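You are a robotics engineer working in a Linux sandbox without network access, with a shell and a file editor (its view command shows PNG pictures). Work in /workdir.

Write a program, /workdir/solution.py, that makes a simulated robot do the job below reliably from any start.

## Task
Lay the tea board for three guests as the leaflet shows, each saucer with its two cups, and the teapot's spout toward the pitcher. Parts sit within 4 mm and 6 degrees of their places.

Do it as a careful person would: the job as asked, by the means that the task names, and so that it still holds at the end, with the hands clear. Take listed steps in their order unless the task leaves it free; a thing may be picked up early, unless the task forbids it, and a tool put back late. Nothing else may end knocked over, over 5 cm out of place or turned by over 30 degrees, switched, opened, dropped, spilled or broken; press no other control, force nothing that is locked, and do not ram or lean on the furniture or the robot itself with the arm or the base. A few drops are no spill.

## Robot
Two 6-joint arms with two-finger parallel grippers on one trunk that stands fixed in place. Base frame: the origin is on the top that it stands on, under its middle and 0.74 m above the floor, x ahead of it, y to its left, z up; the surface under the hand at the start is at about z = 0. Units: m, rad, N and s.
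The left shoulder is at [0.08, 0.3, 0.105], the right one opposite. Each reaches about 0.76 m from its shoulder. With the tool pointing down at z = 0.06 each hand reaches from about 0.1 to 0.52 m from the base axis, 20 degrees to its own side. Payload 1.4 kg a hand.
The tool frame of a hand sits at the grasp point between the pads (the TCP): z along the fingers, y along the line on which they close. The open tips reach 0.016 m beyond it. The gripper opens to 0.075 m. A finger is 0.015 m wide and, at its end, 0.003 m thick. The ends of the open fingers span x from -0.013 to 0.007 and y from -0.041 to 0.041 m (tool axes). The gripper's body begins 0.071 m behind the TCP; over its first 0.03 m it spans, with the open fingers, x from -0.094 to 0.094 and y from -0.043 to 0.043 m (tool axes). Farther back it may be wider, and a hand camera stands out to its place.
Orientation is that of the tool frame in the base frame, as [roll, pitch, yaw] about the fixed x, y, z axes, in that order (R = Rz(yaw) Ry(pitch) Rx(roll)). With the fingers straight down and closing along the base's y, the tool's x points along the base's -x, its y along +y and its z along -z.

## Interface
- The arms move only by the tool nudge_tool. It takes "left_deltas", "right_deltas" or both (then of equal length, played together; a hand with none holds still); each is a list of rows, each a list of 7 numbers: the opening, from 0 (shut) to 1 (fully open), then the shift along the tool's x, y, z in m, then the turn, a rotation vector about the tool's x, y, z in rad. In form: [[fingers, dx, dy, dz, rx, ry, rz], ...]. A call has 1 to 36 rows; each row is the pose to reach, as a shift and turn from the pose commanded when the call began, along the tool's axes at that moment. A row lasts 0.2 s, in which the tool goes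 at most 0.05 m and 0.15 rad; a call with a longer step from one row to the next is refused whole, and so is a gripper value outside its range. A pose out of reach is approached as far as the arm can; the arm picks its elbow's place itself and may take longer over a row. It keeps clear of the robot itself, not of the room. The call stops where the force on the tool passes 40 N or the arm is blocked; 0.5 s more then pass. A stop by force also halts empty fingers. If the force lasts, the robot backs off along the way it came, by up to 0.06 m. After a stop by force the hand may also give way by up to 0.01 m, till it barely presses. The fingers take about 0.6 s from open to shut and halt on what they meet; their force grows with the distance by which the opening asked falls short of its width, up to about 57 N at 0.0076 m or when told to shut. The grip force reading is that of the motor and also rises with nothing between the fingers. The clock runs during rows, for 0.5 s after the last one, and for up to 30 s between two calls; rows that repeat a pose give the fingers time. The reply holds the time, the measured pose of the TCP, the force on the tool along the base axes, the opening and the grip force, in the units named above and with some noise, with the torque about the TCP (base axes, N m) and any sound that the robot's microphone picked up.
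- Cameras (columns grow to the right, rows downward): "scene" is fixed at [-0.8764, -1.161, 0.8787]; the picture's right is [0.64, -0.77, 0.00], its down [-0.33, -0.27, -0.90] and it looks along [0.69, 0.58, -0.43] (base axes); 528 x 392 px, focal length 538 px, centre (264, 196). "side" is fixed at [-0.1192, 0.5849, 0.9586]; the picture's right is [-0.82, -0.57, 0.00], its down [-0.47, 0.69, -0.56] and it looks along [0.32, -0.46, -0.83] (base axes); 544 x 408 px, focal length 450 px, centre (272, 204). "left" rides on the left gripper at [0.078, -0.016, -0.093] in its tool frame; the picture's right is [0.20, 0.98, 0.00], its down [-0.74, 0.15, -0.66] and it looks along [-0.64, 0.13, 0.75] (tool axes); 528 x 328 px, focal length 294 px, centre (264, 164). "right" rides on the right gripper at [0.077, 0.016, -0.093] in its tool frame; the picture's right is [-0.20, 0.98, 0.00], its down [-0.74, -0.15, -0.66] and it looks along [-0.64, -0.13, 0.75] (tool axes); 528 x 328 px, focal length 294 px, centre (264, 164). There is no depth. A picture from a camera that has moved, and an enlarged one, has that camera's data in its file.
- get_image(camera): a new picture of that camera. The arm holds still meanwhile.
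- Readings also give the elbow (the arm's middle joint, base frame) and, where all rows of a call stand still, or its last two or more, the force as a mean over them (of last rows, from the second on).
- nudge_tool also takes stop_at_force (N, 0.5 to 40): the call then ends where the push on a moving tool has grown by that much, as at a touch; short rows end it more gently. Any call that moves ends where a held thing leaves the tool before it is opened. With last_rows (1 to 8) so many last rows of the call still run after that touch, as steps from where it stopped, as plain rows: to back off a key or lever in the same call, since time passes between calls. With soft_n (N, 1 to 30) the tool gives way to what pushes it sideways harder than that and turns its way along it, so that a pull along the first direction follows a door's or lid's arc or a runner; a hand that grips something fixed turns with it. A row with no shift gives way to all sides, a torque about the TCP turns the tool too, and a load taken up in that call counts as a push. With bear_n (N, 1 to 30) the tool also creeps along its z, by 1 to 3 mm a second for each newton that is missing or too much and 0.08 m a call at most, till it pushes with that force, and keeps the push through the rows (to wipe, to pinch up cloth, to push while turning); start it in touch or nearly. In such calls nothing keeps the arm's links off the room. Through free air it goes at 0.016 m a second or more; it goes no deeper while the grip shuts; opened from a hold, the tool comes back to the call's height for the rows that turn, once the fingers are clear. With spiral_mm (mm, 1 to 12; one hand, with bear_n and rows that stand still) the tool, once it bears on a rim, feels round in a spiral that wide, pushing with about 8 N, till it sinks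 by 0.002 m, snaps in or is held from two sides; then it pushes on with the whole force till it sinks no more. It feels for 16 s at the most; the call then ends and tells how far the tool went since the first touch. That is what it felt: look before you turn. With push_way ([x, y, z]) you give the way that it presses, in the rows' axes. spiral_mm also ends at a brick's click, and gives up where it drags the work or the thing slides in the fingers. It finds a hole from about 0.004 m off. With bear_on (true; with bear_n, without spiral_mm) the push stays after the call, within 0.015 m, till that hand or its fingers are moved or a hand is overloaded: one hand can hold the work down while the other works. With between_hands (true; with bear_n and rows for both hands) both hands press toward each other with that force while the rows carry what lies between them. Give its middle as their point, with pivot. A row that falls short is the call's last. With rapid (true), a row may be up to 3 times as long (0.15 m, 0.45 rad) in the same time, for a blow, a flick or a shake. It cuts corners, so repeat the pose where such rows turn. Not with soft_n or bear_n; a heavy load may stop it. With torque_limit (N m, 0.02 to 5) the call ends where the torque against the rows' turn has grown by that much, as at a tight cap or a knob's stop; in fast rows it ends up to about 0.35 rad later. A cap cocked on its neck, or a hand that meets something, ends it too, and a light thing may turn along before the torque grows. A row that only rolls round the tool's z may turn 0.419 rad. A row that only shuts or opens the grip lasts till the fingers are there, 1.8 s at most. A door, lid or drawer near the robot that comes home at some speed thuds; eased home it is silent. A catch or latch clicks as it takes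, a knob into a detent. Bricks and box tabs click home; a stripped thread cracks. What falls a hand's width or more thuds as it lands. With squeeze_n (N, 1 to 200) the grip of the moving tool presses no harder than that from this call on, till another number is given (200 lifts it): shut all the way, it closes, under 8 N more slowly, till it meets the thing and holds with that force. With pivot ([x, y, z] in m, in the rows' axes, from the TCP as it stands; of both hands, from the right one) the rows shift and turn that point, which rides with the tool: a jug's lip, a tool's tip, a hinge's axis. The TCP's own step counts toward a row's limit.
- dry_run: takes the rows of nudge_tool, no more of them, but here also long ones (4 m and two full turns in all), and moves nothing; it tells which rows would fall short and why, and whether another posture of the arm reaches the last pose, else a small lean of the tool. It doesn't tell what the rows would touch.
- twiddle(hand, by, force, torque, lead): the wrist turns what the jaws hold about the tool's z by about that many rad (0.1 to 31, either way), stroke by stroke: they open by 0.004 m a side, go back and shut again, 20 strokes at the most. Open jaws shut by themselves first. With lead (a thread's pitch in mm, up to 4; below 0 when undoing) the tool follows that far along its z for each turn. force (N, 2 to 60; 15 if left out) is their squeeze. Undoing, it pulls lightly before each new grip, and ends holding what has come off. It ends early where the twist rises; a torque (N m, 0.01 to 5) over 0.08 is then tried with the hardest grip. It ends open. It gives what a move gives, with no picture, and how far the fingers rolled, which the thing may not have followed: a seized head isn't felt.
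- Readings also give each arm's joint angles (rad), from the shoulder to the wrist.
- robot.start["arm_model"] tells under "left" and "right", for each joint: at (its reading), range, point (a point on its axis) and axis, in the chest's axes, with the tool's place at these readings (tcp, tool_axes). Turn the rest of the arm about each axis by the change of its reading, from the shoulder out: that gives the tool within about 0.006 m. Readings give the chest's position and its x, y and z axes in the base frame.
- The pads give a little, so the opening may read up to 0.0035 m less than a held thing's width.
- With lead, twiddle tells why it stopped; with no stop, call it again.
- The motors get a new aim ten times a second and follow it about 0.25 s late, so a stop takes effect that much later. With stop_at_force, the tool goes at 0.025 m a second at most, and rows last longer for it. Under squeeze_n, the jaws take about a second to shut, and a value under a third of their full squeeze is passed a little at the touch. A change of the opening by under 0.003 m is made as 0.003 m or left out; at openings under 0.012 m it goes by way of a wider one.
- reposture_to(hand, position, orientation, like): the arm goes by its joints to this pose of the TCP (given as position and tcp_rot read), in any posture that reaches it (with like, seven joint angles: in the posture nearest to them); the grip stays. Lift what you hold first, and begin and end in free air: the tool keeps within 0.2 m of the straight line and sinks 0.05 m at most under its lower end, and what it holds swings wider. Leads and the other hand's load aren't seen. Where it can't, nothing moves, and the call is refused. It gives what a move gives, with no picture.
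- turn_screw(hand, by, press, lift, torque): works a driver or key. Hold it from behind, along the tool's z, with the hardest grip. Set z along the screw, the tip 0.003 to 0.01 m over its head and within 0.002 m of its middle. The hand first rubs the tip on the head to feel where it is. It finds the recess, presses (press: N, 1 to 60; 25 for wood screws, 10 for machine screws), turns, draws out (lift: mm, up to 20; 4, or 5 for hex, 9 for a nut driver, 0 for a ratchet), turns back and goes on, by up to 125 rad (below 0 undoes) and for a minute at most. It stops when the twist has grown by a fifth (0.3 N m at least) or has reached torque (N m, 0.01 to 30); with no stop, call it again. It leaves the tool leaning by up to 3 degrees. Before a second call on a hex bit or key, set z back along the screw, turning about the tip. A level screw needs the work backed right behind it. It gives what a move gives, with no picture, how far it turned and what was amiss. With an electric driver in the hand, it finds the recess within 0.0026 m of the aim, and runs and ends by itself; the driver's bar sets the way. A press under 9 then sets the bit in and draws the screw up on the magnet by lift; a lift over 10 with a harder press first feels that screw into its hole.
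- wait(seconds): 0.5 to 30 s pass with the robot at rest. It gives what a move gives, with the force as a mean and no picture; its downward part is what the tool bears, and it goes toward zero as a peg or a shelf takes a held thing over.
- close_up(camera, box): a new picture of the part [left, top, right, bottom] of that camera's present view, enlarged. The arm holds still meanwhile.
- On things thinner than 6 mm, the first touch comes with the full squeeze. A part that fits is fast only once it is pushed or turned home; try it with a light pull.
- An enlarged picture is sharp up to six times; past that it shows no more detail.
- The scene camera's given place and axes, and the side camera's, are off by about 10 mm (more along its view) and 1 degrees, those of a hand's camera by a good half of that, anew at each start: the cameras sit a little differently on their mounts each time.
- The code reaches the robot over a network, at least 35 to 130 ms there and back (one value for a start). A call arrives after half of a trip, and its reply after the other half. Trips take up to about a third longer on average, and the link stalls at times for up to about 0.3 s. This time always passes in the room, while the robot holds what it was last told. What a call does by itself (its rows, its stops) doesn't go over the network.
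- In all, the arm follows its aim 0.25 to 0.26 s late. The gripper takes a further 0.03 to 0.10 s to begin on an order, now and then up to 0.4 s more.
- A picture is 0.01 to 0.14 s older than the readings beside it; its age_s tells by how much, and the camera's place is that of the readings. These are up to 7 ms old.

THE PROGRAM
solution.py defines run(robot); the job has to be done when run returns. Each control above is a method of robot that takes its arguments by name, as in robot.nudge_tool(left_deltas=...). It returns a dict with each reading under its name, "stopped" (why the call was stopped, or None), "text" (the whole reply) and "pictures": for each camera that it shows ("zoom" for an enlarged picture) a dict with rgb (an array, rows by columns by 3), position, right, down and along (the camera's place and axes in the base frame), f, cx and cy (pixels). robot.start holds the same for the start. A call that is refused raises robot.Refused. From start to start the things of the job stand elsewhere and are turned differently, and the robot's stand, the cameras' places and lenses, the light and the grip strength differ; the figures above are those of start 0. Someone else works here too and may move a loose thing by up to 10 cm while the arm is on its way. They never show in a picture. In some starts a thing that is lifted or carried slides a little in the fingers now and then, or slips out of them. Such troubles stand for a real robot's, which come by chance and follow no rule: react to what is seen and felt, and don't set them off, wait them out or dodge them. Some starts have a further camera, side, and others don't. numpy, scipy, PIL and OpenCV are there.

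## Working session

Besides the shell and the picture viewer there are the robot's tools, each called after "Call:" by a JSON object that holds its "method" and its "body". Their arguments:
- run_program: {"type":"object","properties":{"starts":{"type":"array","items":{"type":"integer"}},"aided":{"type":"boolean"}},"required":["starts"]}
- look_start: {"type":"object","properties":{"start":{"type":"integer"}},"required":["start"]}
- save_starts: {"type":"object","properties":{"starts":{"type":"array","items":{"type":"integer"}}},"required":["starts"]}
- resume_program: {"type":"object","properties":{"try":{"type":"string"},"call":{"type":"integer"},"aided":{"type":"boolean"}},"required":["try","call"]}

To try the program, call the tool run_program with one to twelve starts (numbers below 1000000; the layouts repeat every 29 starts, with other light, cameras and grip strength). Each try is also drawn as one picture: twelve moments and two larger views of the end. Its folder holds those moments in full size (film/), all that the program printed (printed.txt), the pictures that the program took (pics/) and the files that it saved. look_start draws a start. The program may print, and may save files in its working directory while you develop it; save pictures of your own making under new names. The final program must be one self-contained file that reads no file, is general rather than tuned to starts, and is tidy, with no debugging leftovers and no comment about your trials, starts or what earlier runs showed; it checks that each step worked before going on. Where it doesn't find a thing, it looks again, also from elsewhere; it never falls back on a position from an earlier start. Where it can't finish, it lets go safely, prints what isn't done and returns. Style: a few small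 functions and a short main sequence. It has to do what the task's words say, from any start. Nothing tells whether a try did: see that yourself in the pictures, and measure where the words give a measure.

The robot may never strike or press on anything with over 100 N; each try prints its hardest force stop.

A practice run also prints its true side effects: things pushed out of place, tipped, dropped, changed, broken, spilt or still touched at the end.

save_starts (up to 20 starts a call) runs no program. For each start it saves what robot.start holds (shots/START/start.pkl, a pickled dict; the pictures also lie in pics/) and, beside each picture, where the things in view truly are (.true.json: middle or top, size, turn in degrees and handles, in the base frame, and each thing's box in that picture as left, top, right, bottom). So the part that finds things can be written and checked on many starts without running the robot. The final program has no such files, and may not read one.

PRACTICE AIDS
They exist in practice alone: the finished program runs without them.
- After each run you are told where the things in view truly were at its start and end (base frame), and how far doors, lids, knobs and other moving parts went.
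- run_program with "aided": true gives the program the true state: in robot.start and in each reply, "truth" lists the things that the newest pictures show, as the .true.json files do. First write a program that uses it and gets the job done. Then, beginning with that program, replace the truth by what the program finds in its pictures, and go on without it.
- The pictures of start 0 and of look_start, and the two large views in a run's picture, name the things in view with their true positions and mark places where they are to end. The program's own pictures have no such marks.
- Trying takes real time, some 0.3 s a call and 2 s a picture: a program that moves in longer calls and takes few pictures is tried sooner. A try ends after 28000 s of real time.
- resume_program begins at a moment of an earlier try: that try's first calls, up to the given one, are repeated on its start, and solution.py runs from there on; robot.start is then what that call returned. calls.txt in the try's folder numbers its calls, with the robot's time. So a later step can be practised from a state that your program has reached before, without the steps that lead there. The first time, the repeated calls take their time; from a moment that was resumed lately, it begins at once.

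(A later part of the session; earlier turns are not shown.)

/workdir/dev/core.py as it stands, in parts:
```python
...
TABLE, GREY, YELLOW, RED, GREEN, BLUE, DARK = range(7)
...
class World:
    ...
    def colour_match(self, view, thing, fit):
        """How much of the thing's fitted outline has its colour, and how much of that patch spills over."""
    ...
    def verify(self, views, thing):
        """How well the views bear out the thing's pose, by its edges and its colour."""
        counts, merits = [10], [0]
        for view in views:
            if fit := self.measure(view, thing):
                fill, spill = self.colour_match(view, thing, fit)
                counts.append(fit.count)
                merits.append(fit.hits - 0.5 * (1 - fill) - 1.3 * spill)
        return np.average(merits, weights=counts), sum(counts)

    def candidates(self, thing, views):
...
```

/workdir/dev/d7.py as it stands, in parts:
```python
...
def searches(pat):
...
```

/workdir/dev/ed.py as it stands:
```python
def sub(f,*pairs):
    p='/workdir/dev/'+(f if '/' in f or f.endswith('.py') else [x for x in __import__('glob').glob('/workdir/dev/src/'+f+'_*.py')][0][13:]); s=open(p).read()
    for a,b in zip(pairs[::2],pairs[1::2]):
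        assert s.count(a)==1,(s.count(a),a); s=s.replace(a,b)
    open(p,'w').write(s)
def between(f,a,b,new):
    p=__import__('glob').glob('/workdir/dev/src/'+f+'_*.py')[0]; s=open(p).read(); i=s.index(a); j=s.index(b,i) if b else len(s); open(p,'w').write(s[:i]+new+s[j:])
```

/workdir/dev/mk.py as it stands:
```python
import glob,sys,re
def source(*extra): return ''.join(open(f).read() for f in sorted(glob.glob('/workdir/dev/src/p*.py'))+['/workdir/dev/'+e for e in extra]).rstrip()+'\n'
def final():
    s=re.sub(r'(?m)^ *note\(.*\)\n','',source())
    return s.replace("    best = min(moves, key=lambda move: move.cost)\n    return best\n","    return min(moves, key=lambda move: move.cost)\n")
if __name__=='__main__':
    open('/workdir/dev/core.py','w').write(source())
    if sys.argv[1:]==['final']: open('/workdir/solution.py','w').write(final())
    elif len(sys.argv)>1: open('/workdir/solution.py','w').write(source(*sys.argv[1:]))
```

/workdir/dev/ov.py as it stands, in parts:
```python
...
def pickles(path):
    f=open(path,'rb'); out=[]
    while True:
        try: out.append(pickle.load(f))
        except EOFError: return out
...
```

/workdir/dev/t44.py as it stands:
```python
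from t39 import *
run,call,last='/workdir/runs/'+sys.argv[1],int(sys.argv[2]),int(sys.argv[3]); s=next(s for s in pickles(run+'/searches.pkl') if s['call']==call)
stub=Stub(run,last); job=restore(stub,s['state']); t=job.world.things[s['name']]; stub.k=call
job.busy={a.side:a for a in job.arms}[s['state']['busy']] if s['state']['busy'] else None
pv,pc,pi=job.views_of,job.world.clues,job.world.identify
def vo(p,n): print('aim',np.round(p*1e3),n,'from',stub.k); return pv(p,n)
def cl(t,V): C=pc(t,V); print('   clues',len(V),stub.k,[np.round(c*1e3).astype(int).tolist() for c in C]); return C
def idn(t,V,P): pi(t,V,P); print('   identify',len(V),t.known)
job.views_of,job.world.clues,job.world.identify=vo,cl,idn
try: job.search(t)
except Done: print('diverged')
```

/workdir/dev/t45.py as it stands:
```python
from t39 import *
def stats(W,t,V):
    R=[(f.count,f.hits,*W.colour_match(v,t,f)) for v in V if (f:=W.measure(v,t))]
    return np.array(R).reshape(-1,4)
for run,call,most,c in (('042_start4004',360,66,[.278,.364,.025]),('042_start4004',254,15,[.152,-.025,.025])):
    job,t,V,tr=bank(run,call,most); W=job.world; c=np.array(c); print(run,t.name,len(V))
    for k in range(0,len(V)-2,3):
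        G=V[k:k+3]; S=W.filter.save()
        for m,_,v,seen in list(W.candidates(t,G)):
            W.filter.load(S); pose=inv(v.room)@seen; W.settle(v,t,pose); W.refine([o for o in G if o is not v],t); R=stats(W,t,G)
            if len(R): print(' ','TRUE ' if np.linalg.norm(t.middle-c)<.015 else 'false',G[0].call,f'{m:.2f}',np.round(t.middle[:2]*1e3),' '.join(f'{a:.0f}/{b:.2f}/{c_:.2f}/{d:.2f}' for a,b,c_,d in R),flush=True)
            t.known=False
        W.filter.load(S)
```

```bash
cd /workdir/dev; cat src/p9_job.py
```

```text
# ---------------------------------------------------------------- the job

AIM_TO_TAKE = np.array([2 * MM, 2 * MM, 2 * MM, 2 * DEG, 2 * DEG, 2 * DEG])
AIM_TO_PUT = np.array([0.9 * MM, 0.9 * MM, 2.5 * MM, 1 * DEG, 1 * DEG, 0.8 * DEG])
PATIENCE = 32
TRIES_TO_ENTER = np.array([(0, 0), (0, 0), (1, 1), (-1, -1), (1, -1), (-1, 1)]) * 1.5 * MM


def mirrored(arm, posture):
    return np.array(posture) * [arm.sign, 1, 1, 1, arm.sign, arm.sign]


class Job:
    """The steps of the job. One arm works at a time, while the other is parked."""

    def __init__(self, robot):
        self.robot, self.world = robot, World()
        self.arms = [Arm(robot, self.world.filter, side) for side in ("left", "right")]
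        self.board, *self.parts = self.world.things.values()
        self.busy, self.cameras = None, []

    def travel(self, arm, posture):
        """Takes an arm to a posture, with the other one out of its way."""
        if self.busy not in (None, arm):
            self.park()
        self.busy = arm
        arm.follow(*plan_route(self.world, arm, posture))

    def park(self):
        if self.busy:
            self.travel(self.busy, mirrored(self.busy, PARK))
        self.busy = None

    def look(self, arm, *watched, anew=False, closely=False):
        """Refines what is near by new pictures. Fails if a watched thing, or one on the table, is not there."""
        views = [arm.look()]
        if closely:
            views += [camera.close_up(watched[0].middle, 0.1, self.arms) for camera in self.cameras]
        seen = {thing: self.world.track(views, thing, anew and thing in watched)
                for thing in self.world.near(arm.pose[:3, 3], watched)}
        for thing in seen:
            missed = seen[thing] is False and not any(seen[other] for other in seen if other.parent is thing)
            if missed and thing.held:
                raise Failed(f"the {thing.name} has shifted in the fingers")
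            if missed and (thing in watched or thing.parent is None):
                thing.lose()
                self.world.find([thing], views[:1], 0.45)
                if not arm.load or thing in watched:
                    raise Failed(f"the {thing.name} is not where it was")

    def survey(self):
        """Sweeps both cameras over the table and finds the board, the leaflet and the parts."""
        world, views = self.world, []
        for arm in self.arms:
            world.check_fingers(arm)
            for posture in SCAN:
                arm.follow(mirrored(arm, posture))
                views.append(arm.look())
            arm.opening, arm.camera.table_hue = 1.0, table_hue(views[-len(SCAN):])
        world.find([self.board], views)
        if not self.board.known:
            self.search(self.board)
        world.find_leaflet(views)
        for least in (0.55, 0.25):
            world.find([part for part in self.parts if not part.known], views, least)

    def enlist_cameras(self):
        """Locates the room's cameras by the board. Those that show it well give a second sight of each seat."""
        for name in sorted(self.robot.start["pictures"].keys() & {"scene", "side"}):
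            camera = Camera(self.world.filter, self.robot, name, np.r_[0.008, 0.008, 0.02, [0.8 * DEG] * 3])
            views = (camera.close_up(self.board.middle, reach, self.arms) for reach in (0.5, 0.2))
            if all(self.world.refine([view], self.board)[view][1] > 0.55 for view in views):
                self.cameras.append(camera)
        note("cameras", self.cameras)

    def views_of(self, point, sides):
        """Pictures of a point from several sides, taken as they are asked for."""
        for arm, posture in islice(lookouts(self.world, self.arms, point), sides):
            self.travel(arm, posture)
            yield arm.look()

    def search(self, thing):
        """Looks for a thing from where it last was outward, and from three sides wherever there is a clue to it."""
        world, middle = self.world, self.board.pose[:3, 3]
        last = middle if thing.seen_at is None else thing.seen_at[:3, 3]
        sweep = [np.array([x, middle[1] + y, 0]) for y in np.arange(-0.6, 0.7, 0.2) for x in (0.1, 0.3, 0.5, 0.7)]
        sweep.sort(key=lambda point: np.linalg.norm(point - last))
        aims, followed, gallery = [(last, 3, 0.08, [])], [], []
        aims += [(point, sides, reach, []) for sides, reach in ((1, 0), (2, np.inf)) for point in sweep]
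        while aims and not thing.known:
            point, sides, reach, earlier = aims.pop(0)
            views = [*self.views_of(point * [1, 1, 0], sides), *earlier][:sides]
            gallery = [*dict.fromkeys(gallery[-40:] + views)]
            if thing.support and thing.support.known and not is_apart(point, [thing.target[:3, 3]], min(reach, 0.1)):
                world.find_seated(thing, views)
            clues = world.clues(thing, views) if views and not thing.known else []
            if near := [clue for clue in clues if not is_apart(clue, [point], reach)]:
                world.identify(thing, views, near)
            if (near or earlier) and not thing.known:
                best = world.most_telling(thing, gallery, (near or [point])[0])
                if len(best) > 1 and set(best) - set(views):
                    world.identify(thing, best, near or [point])
            aims[:0] = [(clue, 3, 0.08, views) for clue in clues if is_apart(clue, followed + near, 0.05)]
            followed += clues
        if not thing.known:
            raise Missing(f"the {thing.name} is not to be seen")

    def approach(self, arm, thing, pose, gap):
        """Brings the hand to a pose on a thing, and looks at the thing twice on the way."""
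        arm.opening = gap / FULL_GAP
        arm.tried.append(thing.pose @ pose)
        self.travel(arm, arm.joints(standoff(thing.pose @ pose)))
        self.look(arm, thing, anew=True, closely=thing.fallen or bool(thing.parent))
        relief = surroundings(self.world, thing) if gap else Relief(self.world.solids(but=thing))
        off = length(step_of(inv(arm.pose) @ standoff(thing.pose @ pose)))
        if off > 0.7 or effort(arm, thing.pose @ pose, gap, thing.way_up, relief, below=-MM) == np.inf:
            raise Failed(f"the {thing.name} has to be taken in another way")
        if off > 0.15:
            arm.glide(standoff(thing.pose @ pose))
        try:
            arm.glide(standoff(thing.pose @ pose, 0.4))
            self.look(arm, thing, closely=thing.fallen or bool(thing.parent))
            arm.glide(thing.pose @ pose, 0.3)
            arm.creep(thing.pose @ pose, PINCH, AIM_TO_TAKE, 3)
            note("grasp", arm, thing, pose)
            if np.linalg.norm(arm.miss(thing.pose @ pose, PINCH)[:3]) > 4 * MM:
                raise Failed(f"the fingers can't get at the {thing.name}")
        except Failed:
            arm.withdraw()
            raise

    def take(self, thing, move):
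        """Picks a thing up."""
        arm, kind, lift = move.arm, move.kind or thing.kind, thing.way_up
        self.approach(arm, thing, move.pick, kind.open_gap)
        arm.grip(0, kind.squeeze)
        if abs(arm.gap - (kind.width - 1) * MM) > 5 * MM:
            arm.grip(kind.open_gap)
            arm.withdraw()
            thing.lose()
            raise Failed(f"the fingers missed the {thing.name}")
        arm.load, arm.held_gap = thing, arm.gap
        thing.hold(arm.hand, move.level, move.grip)
        arm.glide(shift(z=lift) @ arm.pose)

    def drag(self, thing, arm, press, way):
        """Moves a thing with shut fingers, which come down on it or beside it, to where it can be taken."""
        self.approach(arm, thing, inv(thing.pose) @ shift(z=6 * MM) @ thing.pose @ press, 0)
        hand = shift(z=-PRESS) @ thing.pose @ press
        arm.glide(hand, 0.2)
        arm.glide(way @ hand, 0.25)
        arm.glide(shift(z=0.02) @ arm.pose)
        thing.local = way @ thing.local
        thing.lose()

    def put(self, arm):
        """Sets the held thing into its seat."""
        thing = arm.load
        rim, drop = thing.kind.depth * MM, thing.kind.drop * MM
        short_of = drop + min(rim / 2, 4 * MM)

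        def hand(height, aside=(0, 0)):
            return shift(*aside, height) @ thing.target @ inv(thing.local)

        arm.tried.append(hand(drop))
        self.travel(arm, arm.joints(hand(rim + 0.015)))
        self.look(arm, thing, thing.support, anew=True, closely=True)
        relief = Relief(self.world.solids(but=thing))
        if effort(arm, hand(short_of), thing.kind.free_gap, 0, relief, below=-MM) == np.inf:
            raise Failed(f"the {thing.name} has slid too far in the fingers")
        if length(step_of(inv(arm.pose) @ hand(rim + 0.015))) > 1.5:
            self.travel(arm, arm.joints(hand(rim + 0.015)))
        for tries, aside in enumerate(TRIES_TO_ENTER):
            arm.glide(hand(rim + 0.004, aside))
            self.look(arm, thing, thing.support, closely=True)
            arm.creep(hand(rim + 0.003, aside), thing.local, AIM_TO_PUT, 5)
            note("lower", arm, thing, hand(0))
            if arm.lower(hand(rim - 4.5 * MM, aside), thing.local, wriggle=True):
                for height in (*np.arange(rim - 0.01, drop + 0.003, -0.014), drop - 1 * MM):
                    if not arm.lower(shift(z=-arm.miss(hand(height), thing.local)[2]) @ arm.pose, thing.local):
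                        break
            self.look(arm, thing, thing.support, closely=True)
            note("down", arm, thing, hand(drop))
            if thing.fits(1.2, drop) or tries and thing.fits(1.0, short_of):
                self.centre(arm)
                return self.let_go(arm, thing.support)
            arm.glide(shift(z=0.004 - arm.miss(hand(rim), thing.local)[2]) @ arm.pose)
        raise Failed(f"the {thing.name} does not go into its seat")

    def centre(self, arm):
        """Draws a thing that is held in its seat, and the stack under it, toward their place on the board."""
        thing = arm.load
        for _ in range(3):
            if len(thing.stack) > 1 and np.linalg.norm(thing.stray) > 1.5 * MM:
                arm.glide(shift(*-thing.stray) @ arm.pose)
                for part in thing.stack:
                    part.loosen(part.play())
                self.look(arm, thing, thing.support, closely=True)
                note("centred", arm, thing)

    def put_aside(self, arm, spot):
        """Sets the held thing down on the table."""
        thing = arm.load
        self.travel(arm, arm.joints(shift(z=0.02) @ spot @ inv(thing.local)))
        with suppress(Failed):
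            self.look(arm, thing)
        arm.glide(shift(z=0.005) @ spot @ inv(thing.local))
        arm.glide(shift(z=-1 * MM) @ spot @ inv(thing.local), 0.2)
        self.let_go(arm, None)

    def let_go(self, arm, support):
        """Opens the fingers, draws the hand back and looks at what it has set down."""
        thing, arm.load = arm.load, None
        arm.assume(arm.q)
        thing.release(support)
        arm.grip(max(thing.kind.free_gap, arm.held_gap + 12 * MM))
        arm.withdraw()
        self.look(arm, thing, anew=True, closely=bool(support))
        note("placed", arm, thing)

    def free_hand(self):
        """Sets down what a failed step has left in the hand, or takes a shut hand up."""
        arm = self.busy
        if arm and arm.load:
            self.put_aside(arm, nearest_spot(self.world, arm))
        elif arm and arm.opening == 0:
            arm.withdraw()
            arm.grip(FULL_GAP)

    def carry(self, thing, move):
        """Makes a move. What had toppled is then looked at afresh."""
        toppled = thing.toppled
        self.take(thing, move)
        thing.twist = move.twist
        if move.spot is None:
            return self.put(move.arm)
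        try:
            self.put_aside(move.arm, move.spot)
        finally:
            if toppled and not thing.held:
                thing.lose()

    def advance(self, part, in_turn):
        """Does the next thing that brings a part nearer to its seat, where it goes only in its turn."""
        world, arms = self.world, self.arms
        thing = world.top_of(part)
        move = plan_move(world, arms, thing, aside=thing is not part or not in_turn)
        if move.cost > 4.5 and (drag := plan_drag(world, arms, thing, move)):
            return self.drag(thing, *drag)
        if move.cost > 8 and (shove := plan_shove(world, arms, thing)):
            return self.drag(thing, *shove)
        if move.cost == np.inf:
            thing = world.neighbour(thing)
            move = plan_move(world, arms, thing, aside=True)
        if move.cost == np.inf:
            thing.lose()
            raise Failed(f"no hand can take the {thing.name}")
        self.carry(thing, move)

    def is_done(self, part):
        """Whether a part is seated, and turned as nearly right as the hands can get it."""
        if not part.is_seated() or not part.twist:
            return part.is_seated()
        move = plan_move(self.world, self.arms, part)
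        return move.cost == np.inf or abs(move.twist) >= abs(part.twist)

    def step(self):
        """Works on the first part that is not in place, or on one that has fallen."""
        self.free_hand()
        for thing in self.world.things.values():
            if not thing.known:
                self.search(thing)
        part = self.world.due()
        if not self.is_done(part):
            self.advance(part, in_turn=all(other.placed for other in self.parts[:self.parts.index(part)]))
        part.placed = self.is_done(part)

    def lay(self):
        """Brings the parts to their seats in order, and tries again where a step fails."""
        best, setbacks, trouble = 0, 0, "a part does not sit right"
        while (done := sum(part.placed for part in self.parts)) < len(self.parts):
            if done > best:
                best, setbacks = done, 0
                for arm in self.arms:
                    arm.tried.clear()
            if (setbacks := setbacks + 1) > PATIENCE:
                raise Failed(f"gave up: {trouble}")
            try:
                self.step()
            except Missing:
                raise
            except Failed as failure:
                trouble = failure
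                note("trouble", trouble)

    def overviews(self):
        """Pictures of both halves of the board, by the hands' cameras and by the room's."""
        halves = moved(self.board.pose, np.array([[0, 0.09, 0.04], [0, -0.09, 0.04]]))
        for half in halves:
            yield from self.views_of(half, 3)
        self.park()
        for camera, half in product(self.cameras, halves):
            yield camera.close_up(half, 0.13, self.arms)

    def inspect(self):
        """Looks over the laid board. A part is lost if most views show it out of its place."""
        votes = dict.fromkeys(self.parts, 0)
        for view in self.overviews():
            self.world.track([view], self.board)
            for part in self.parts:
                part.placed = False
                seen = self.world.track([view], part)
                good = seen and part.is_seated(allowance=1.3)
                note("vote", part, seen, good)
                votes[part] += 0 if seen is None else 1 if good else -1
                if not part.is_seated():
                    part.bed()
                part.placed = True
        for part in self.parts:
            if votes[part] < 0:
                part.lose()
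        note("inspected", self, votes)

    def finish(self):
        """Lets go of anything that is still held, takes the hands clear and tells what is left."""
        with suppress(Failed):
            self.free_hand()
        with suppress(Failed):
            if self.busy and self.busy.load:
                self.busy.glide(shift(z=-0.3) @ self.busy.pose, stop_at_force=12)
                self.let_go(self.busy, None)
        with suppress(Failed):
            self.park()
        left = [part.name for part in self.parts if part.twist or not part.placed]
        print("Not in place: " + ", ".join(left) if left else "The tea board is laid.")


def run(robot):
    job = Job(robot)
    try:
        job.survey()
        job.enlist_cameras()
        for _ in range(3):
            job.lay()
            job.inspect()
            if all(part.placed for part in job.parts):
                break
    except Exception as trouble:
        note("stopped")
        print("Stopped:", trouble)
    job.finish()
```

```bash
cd /workdir/dev; cp -r src src_ctx17a; export OMP_NUM_THREADS=1 OPENBLAS_NUM_THREADS=1; python - <<'E'
from ed import *
sub('p6','''        """How well the views bear out the thing's pose, by its edges and its colour."""
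''','''        """How well the views bear out the thing's pose, by its edges and its colour. Grey beside it may be shadow."""
''')
sub('p6','''                fill, spill = self.colour_match(view, thing, fit)
                counts.append(fit.count)
''','''                fill, spill = self.colour_match(view, thing, fit)
                if thing.colour == GREY and thing.seen_at is not None:
                    spill *= np.clip((0.68 - fit.hits) / 0.1, 0, 1)
                counts.append(fit.count)
''')
E
python mk.py; time timeout 200 python t45.py | cut -c1-170; time timeout 150 python t44.py 042_start4004 360 420
```

```text
042_start4004 white aroma cup 66
  TRUE  362 0.62 [276. 366.] 91/0.75/0.63/0.85 89/0.76/0.92/0.91 90/0.81/0.74/0.50
  TRUE  369 0.60 [276. 366.] 115/0.74/0.75/0.07 32/0.80/0.89/0.10 130/0.79/0.70/0.06
  TRUE  369 0.59 [276. 366.] 114/0.72/0.75/0.07 34/0.85/0.88/0.10 130/0.79/0.70/0.06
  TRUE  376 0.55 [277. 366.] 79/0.80/0.62/0.65 113/0.73/0.68/0.03
  TRUE  376 0.45 [277. 366.] 80/0.80/0.61/0.65 114/0.72/0.68/0.02
  TRUE  383 0.58 [276. 366.] 81/0.83/0.74/0.02 89/0.72/0.66/0.02
  TRUE  383 0.58 [276. 366.] 80/0.83/0.75/0.02 92/0.75/0.66/0.03
  false 390 0.40 [309. 504.] 95/0.55/0.92/0.03
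  TRUE  390 0.54 [276. 366.] 23/0.78/0.39/0.18 47/0.77/0.87/0.12
  TRUE  419 0.54 [276. 366.] 106/0.71/0.65/0.14 134/0.74/0.83/0.07
  TRUE  419 0.55 [276. 367.] 101/0.74/0.63/0.13 129/0.69/0.83/0.07
  false 419 0.06 [311. 477.] 93/0.18/0.56/0.12 110/0.50/0.81/0.36
  TRUE  426 0.47 [275. 365.] 104/0.70/0.61/0.15
  TRUE  432 0.60 [276. 365.] 163/0.73/0.89/0.01 109/0.85/0.39/0.05
  false 432 -0.65 [262. 521.] 105/0.11/0.03/0.20 89/0.02/0.25/0.57 67/0.60/0.51/0.37
  false 432 -0.11 [309. 506.] 87/0.45/0.92/0.04 80/0.27/0.60/0.61 20/0.61/0.21/0.78
  false 442 -0.35 [215. 333.] 79/0.28/0.32/0.79 96/0.50/0.23/0.00 66/0.18/0.05/0.01
  TRUE  449 0.65 [276. 367.] 95/0.74/0.92/0.10 92/0.82/0.62/0.17
  TRUE  449 0.66 [276. 367.] 94/0.76/0.92/0.10 93/0.82/0.62/0.16
  false 449 -0.07 [224. 301.] 100/0.22/0.07/0.03 137/0.59/0.13/0.15
  TRUE  494 0.56 [276. 366.] 58/0.74/0.32/0.07 45/0.78/0.71/0.90 90/0.86/0.65/0.08
  TRUE  494 0.58 [276. 366.] 60/0.77/0.33/0.07 45/0.76/0.72/0.90 87/0.86/0.65/0.08
  TRUE  506 0.24 [273. 365.] 94/0.65/0.51/0.05
  false 506 0.14 [690. 291.] 54/0.55/0.66/0.15
  false 506 -0.15 [314. 510.] 175/0.10/0.53/0.30 100/0.51/0.91/0.04 81/0.10/0.40/0.06
042_start4004 green aroma cup 15
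  TRUE  257 0.56 [148. -22.] 93/0.60/0.71/0.06 97/0.65/0.78/0.04 92/0.77/0.73/0.02
  TRUE  257 0.53 [148. -22.] 93/0.61/0.71/0.05 98/0.64/0.77/0.04 92/0.79/0.73/0.02
  TRUE  266 0.60 [148. -22.] 42/0.76/0.65/0.01 123/0.76/0.85/0.01
  TRUE  266 0.62 [148. -22.] 42/0.76/0.66/0.01 123/0.74/0.85/0.01
aim [275. 367.   0.] 3 from 360
   clues 3 367 [[278, 387, 23], [292, 437, 52], [201, 452, 19]]
   identify 3 True
real	0m14.404s
user	0m13.703s
sys	0m0.530s

real	0m12.534s
user	0m12.253s
sys	0m0.160s
```

```bash
cd /workdir/dev; cat d7.py | head -40; cat t39.py; export OMP_NUM_THREADS=1 OPENBLAS_NUM_THREADS=1; python - <<'E'
from t39 import *
import glob
for f in sorted(glob.glob('/workdir/runs/04[012]*/searches.pkl')):
    L=[(s['call'],s['name']) for s in pickles(f)]
    print(f.split('/')[-2],[l for l in L if 'white' in l[1] or l[1] in('pan','infuser')])
E
```

```text
"""identify on drop samples (k<29) and on the searches of runs"""
from dd import *
NAME = {'drip pan':'pan','bamboo grate':'grate','clay teapot':'teapot','teapot infuser':'infuser','clay lid':'lid','sharing pitcher':'pitcher','copper strainer':'strainer','tool block':'block','bamboo scoop':'scoop','pot brush':'brush'}
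def searches(pat):
    for run in sorted(glob.glob('/workdir/runs/'+pat)):
        if not os.path.exists(run+'/searches.pkl'): continue
        seen=set()
        for s in pickles(run+'/searches.pkl'):
            stub=Stub(run); R=stub.R; job=restore(stub,s['state']); t=job.world.things[s['name']]; V=[]; tr=None
            for k in range(s['call']+1,min(s['call']+10,len(R))):
                if R[k][0]=='close_up' or len(V)==3 or (R[k][0]=='nudge_tool' and 'squeeze_n' in R[k][1]): break
                if R[k][0]=='nudge_tool':
                    for a in job.arms:
                        if a.side+'_deltas' in R[k][1]: a.read(R[k][2])
                if R[k][0]=='get_image':
                    stub.k=k-1; V.append({a.side:a for a in job.arms}[R[k][1]['camera']].look()); tr=next((x for x in R[k][2].get('truth',[]) if NAME.get(x['name'],x['name'].replace('oblong ',''))==t.name),tr)
            key=(t.name,tr and tuple(np.round(tr['centre'],2)))
            if tr: seen.add(key); yield f"{run[-4:]}:{s['call']}",job,t,V,tr
def samples():
    for k in range(1,29):
        job,t,V,F,tr=sample(k); yield k,job,t,V,tr
def note(tag,*a):
    if tag=='fallen': L.append((round((a[1]-.4)*a[2]),('f' if a[0].fallen else 'S')+f'{np.arccos(a[0].up[2].clip(-1,1))/DEG:.0f}'))
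def cases():
    import itertools
    return searches(os.environ.get('PAT','038_start2006'))
if __name__=='__main__':
  core.note=note
  part,parts=map(int,sys.argv[1].split('/')); only=sys.argv[2:]
  for n,(k,job,t,V,tr) in enumerate(cases()):
    if n%parts!=part or only and str(k) not in only: continue
    W=job.world; c=np.array(tr['centre']); t0=time.process_time(); L=[]
    if sum(v.contains(moved(v.room,c[None])).all() for v in V)<2 or c[2]<0: continue
    C=W.clues(t,V); near=[p for p in C if not is_apart(p,[c],0.08)]
    if near: W.identify(t,V,near)
    best={}
    for e,n in sorted(L,reverse=True): best.setdefault(n[0]+str(round(int(n[1:])/30)),f'{n}:{e}')
    tilt=np.arccos(t.pose[2,2].clip(-1,1))/DEG; err=np.linalg.norm(t.middle-c)*1e3
    good=t.known and err<16 and abs(tilt-tr['tilt'])<14
    print('ok ' if good else 'BAD',k,t.name,'truth',tr['tilt'],len(V),'clues',len(C),[np.round((p-c)*1e3).astype(int).tolist() for p in near],t.known and ('f' if t.fallen else 'S')+f'{tilt:.0f} {err:.0f}mm |',*list(best.values())[:3],f'{time.process_time()-t0:.0f}s',flush=True)
"""t39.py run call [most] : clues and identify over the recorded views of a long search"""
from d7 import *
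import d7
def bank(run,call,most=60):
    run='/workdir/runs/'+run; s=next(s for s in pickles(run+'/searches.pkl') if s['call']==call)
    stub=Stub(run); R=stub.R; job=restore(stub,s['state']); t=job.world.things[s['name']]; V=[]; tr=None
    for k in range(call+1,len(R)):
        if R[k][0]=='close_up' or len(V)==most or (R[k][0]=='nudge_tool' and 'squeeze_n' in R[k][1]): break
        if R[k][0]=='nudge_tool':
            for a in job.arms:
                if a.side+'_deltas' in R[k][1]: a.read(R[k][2])
        if R[k][0]=='get_image':
            stub.k=k-1; V.append({a.side:a for a in job.arms}[R[k][1]['camera']].look()); V[-1].call=k; tr=next((x for x in R[k][2].get('truth',[]) if NAME.get(x['name'],x['name'].replace('oblong ',''))==t.name),tr)
    return job,t,V,tr
if __name__=='__main__':
    job,t,V,tr=bank(sys.argv[1],int(sys.argv[2]),int(sys.argv[3])); W=job.world; c=np.array(tr['centre']); print(tr); ims=[]
    for v in V:
        if v.contains(moved(v.room,c[None])).all():
            P=W.patches(t,[v]); print(v.call,[np.round((p-c)*1e3).astype(int).tolist() for p in P])
            im=crop(v,c,210,.1)[0]; cv2.putText(im,str(v.call),(3,16),0,.6,(255,0,255),2); ims.append(im)
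    Image.fromarray(mont(ims[:24],6)).save(sys.argv[4])
040_start2030 []
040_start2031 []
040_start2033 []
040_start2037 []
040_start2045 []
040_start2048 []
041_start2030 []
041_start2031 [(46, 'pan')]
041_start3000 [(53, 'pan')]
041_start3001 [(577, 'white aroma cup'), (598, 'white aroma cup'), (763, 'white tasting cup'), (804, 'white tasting cup')]
041_start3002 [(55, 'pan')]
041_start3003 [(53, 'pan'), (528, 'white saucer'), (629, 'white aroma cup')]
041_start3004 [(781, 'white tasting cup')]
041_start3005 [(54, 'pan'), (720, 'white aroma cup'), (743, 'white aroma cup'), (761, 'white aroma cup'), (781, 'white aroma cup'), (805, 'white aroma cup'), (825, 'white aroma cup')]
041_start3006 [(53, 'pan'), (248, 'infuser'), (261, 'infuser')]
041_start3007 []
042_start4000 []
042_start4001 []
042_start4002 []
042_start4003 []
042_start4004 [(54, 'pan'), (133, 'white saucer'), (153, 'white saucer'), (360, 'white aroma cup')]
042_start4005 []
042_start4006 []
042_start4007 []
042_start4008 []
042_start4009 [(107, 'white saucer'), (126, 'white saucer'), (261, 'white aroma cup'), (287, 'white aroma cup'), (294, 'white aroma cup'), (302, 'white aroma cup'), (316, 'white aroma cup'), (323, 'white aroma cup'), (337, 'white aroma cup'), (358, 'white aroma cup'), (366, 'white aroma cup'), (386, 'white aroma cup'), (393, 'white aroma cup'), (400, 'white aroma cup'), (408, 'white aroma cup'), (416, 'white aroma cup'), (424, 'white aroma cup'), (432, 'white aroma cup'), (440, 'white aroma cup'), (462, 'white aroma cup'), (471, 'white aroma cup'), (495, 'white aroma cup'), (504, 'white aroma cup'), (512, 'white aroma cup'), (520, 'white aroma cup'), (528, 'white aroma cup'), (541, 'white aroma cup'), (549, 'white aroma cup'), (557, 'white aroma cup')]
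```

```bash
cd /workdir/dev; export OMP_NUM_THREADS=1 OPENBLAS_NUM_THREADS=1; for p in "041_start3001 3001:577 3001:598 3001:763 3001:804" "041_start3003 3003:528 3003:629" "041_start3004 3004:781" "041_start3005 3005:720 3005:743 3005:761" "041_start3006 3006:248 3006:261" "042_start4004 4004:133 4004:153"; do set -- $p; PAT=$1; shift; PAT=$PAT timeout 100 python d7.py 0/1 "$@" | cut -c1-200; done
```

```text
ok  3001:577 white aroma cup truth 89 3 clues 2 [[-4, -2, 4]] f91 4mm | f91:96 f112:6 f70:-28 6s
ok  3001:598 white aroma cup truth 0 3 clues 1 [[-7, -2, 12]] S0 5mm | f1:79 S0:78 f164:36 6s
BAD 3001:763 white tasting cup truth 45 3 clues 2 [[37, -25, -27], [28, -64, -37]] False f57:-3 f93:-19 f158:-22 8s
ok  3001:804 white tasting cup truth 0 3 clues 1 [[-3, -4, 11]] S0 5mm | f2:157 S0:153 f26:53 6s
ok  3003:528 white saucer truth 0 3 clues 1 [[-6, -1, 11]] S0 5mm | f3:256 S0:245 f180:178 26s
ok  3003:629 white aroma cup truth 0 3 clues 1 [[-12, 4, 6]] S0 6mm | f0:41 S0:37 f173:29 6s
ok  3004:781 white tasting cup truth 0 3 clues 1 [[-11, 0, 10]] S0 10mm | S0:197 f1:196 f144:60 6s
ok  3005:720 white aroma cup truth 89 3 clues 4 [[-13, -11, -10]] f87 8mm | f87:84 f118:26 f72:-16 7s
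ok  3005:743 white aroma cup truth 89 3 clues 3 [[-10, -8, 2], [-45, -10, 25]] f91 8mm | f91:86 f112:29 f57:9 11s
ok  3005:761 white aroma cup truth 89 3 clues 2 [[-9, -10, 2], [-14, -58, -29]] f88 10mm | f88:94 f107:44 f60:-8 9s
ok  3006:248 infuser truth 0 2 clues 1 [[-13, 2, 12]] S0 6mm | f0:54 S0:50 f40:-60 6s
ok  3006:261 infuser truth 0 3 clues 1 [[8, 6, 23]] S0 5mm | f2:89 S0:88 f153:-81 10s
ok  4004:133 white saucer truth 0 3 clues 2 [[-3, 6, -10], [3, -71, -36]] f0 4mm | f0:225 f178:202 f51:-10 38s
BAD 4004:153 white saucer truth 0 3 clues 1 [[-4, 6, -4]] f179 4mm | f179:212 f128:-22 24s
```

```bash
cd /workdir/dev; export OMP_NUM_THREADS=1 OPENBLAS_NUM_THREADS=1; cp core.py core_new.py; mv src src_new; cp -r src_ctx17a src; python mk.py; for p in "041_start3001 3001:763" "042_start4004 4004:153"; do set -- $p; PAT=$1; shift; PAT=$PAT timeout 100 python d7.py 0/1 "$@" | cut -c1-200; done; rm -rf src; mv src_new src; python mk.py; cmp core.py core_new.py; rm core_new.py
```

```text
BAD 3001:763 white tasting cup truth 45 3 clues 2 [[37, -25, -27], [28, -64, -37]] False f57:-3 f93:-19 f158:-22 8s
BAD 4004:153 white saucer truth 0 3 clues 1 [[-4, 6, -4]] f179 4mm | f179:209 f128:-22 23s
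```

```bash
cd /workdir/dev; export OMP_NUM_THREADS=1 OPENBLAS_NUM_THREADS=1; python mk.py final; python lint.py; cp ../solution.py final_v2.py; wc -l ../solution.py; grep -n "note(\|truth\|open(\|pickle" ../solution.py | head; python -c "
import sys; sys.path.insert(0,'/workdir'); import solution; print('ok')"
```

```text
2331 lines; note: 0
big plan_route 31
big plan_transfer 32
big track 31
attrs never read set()
2331 ../solution.py
ok
```

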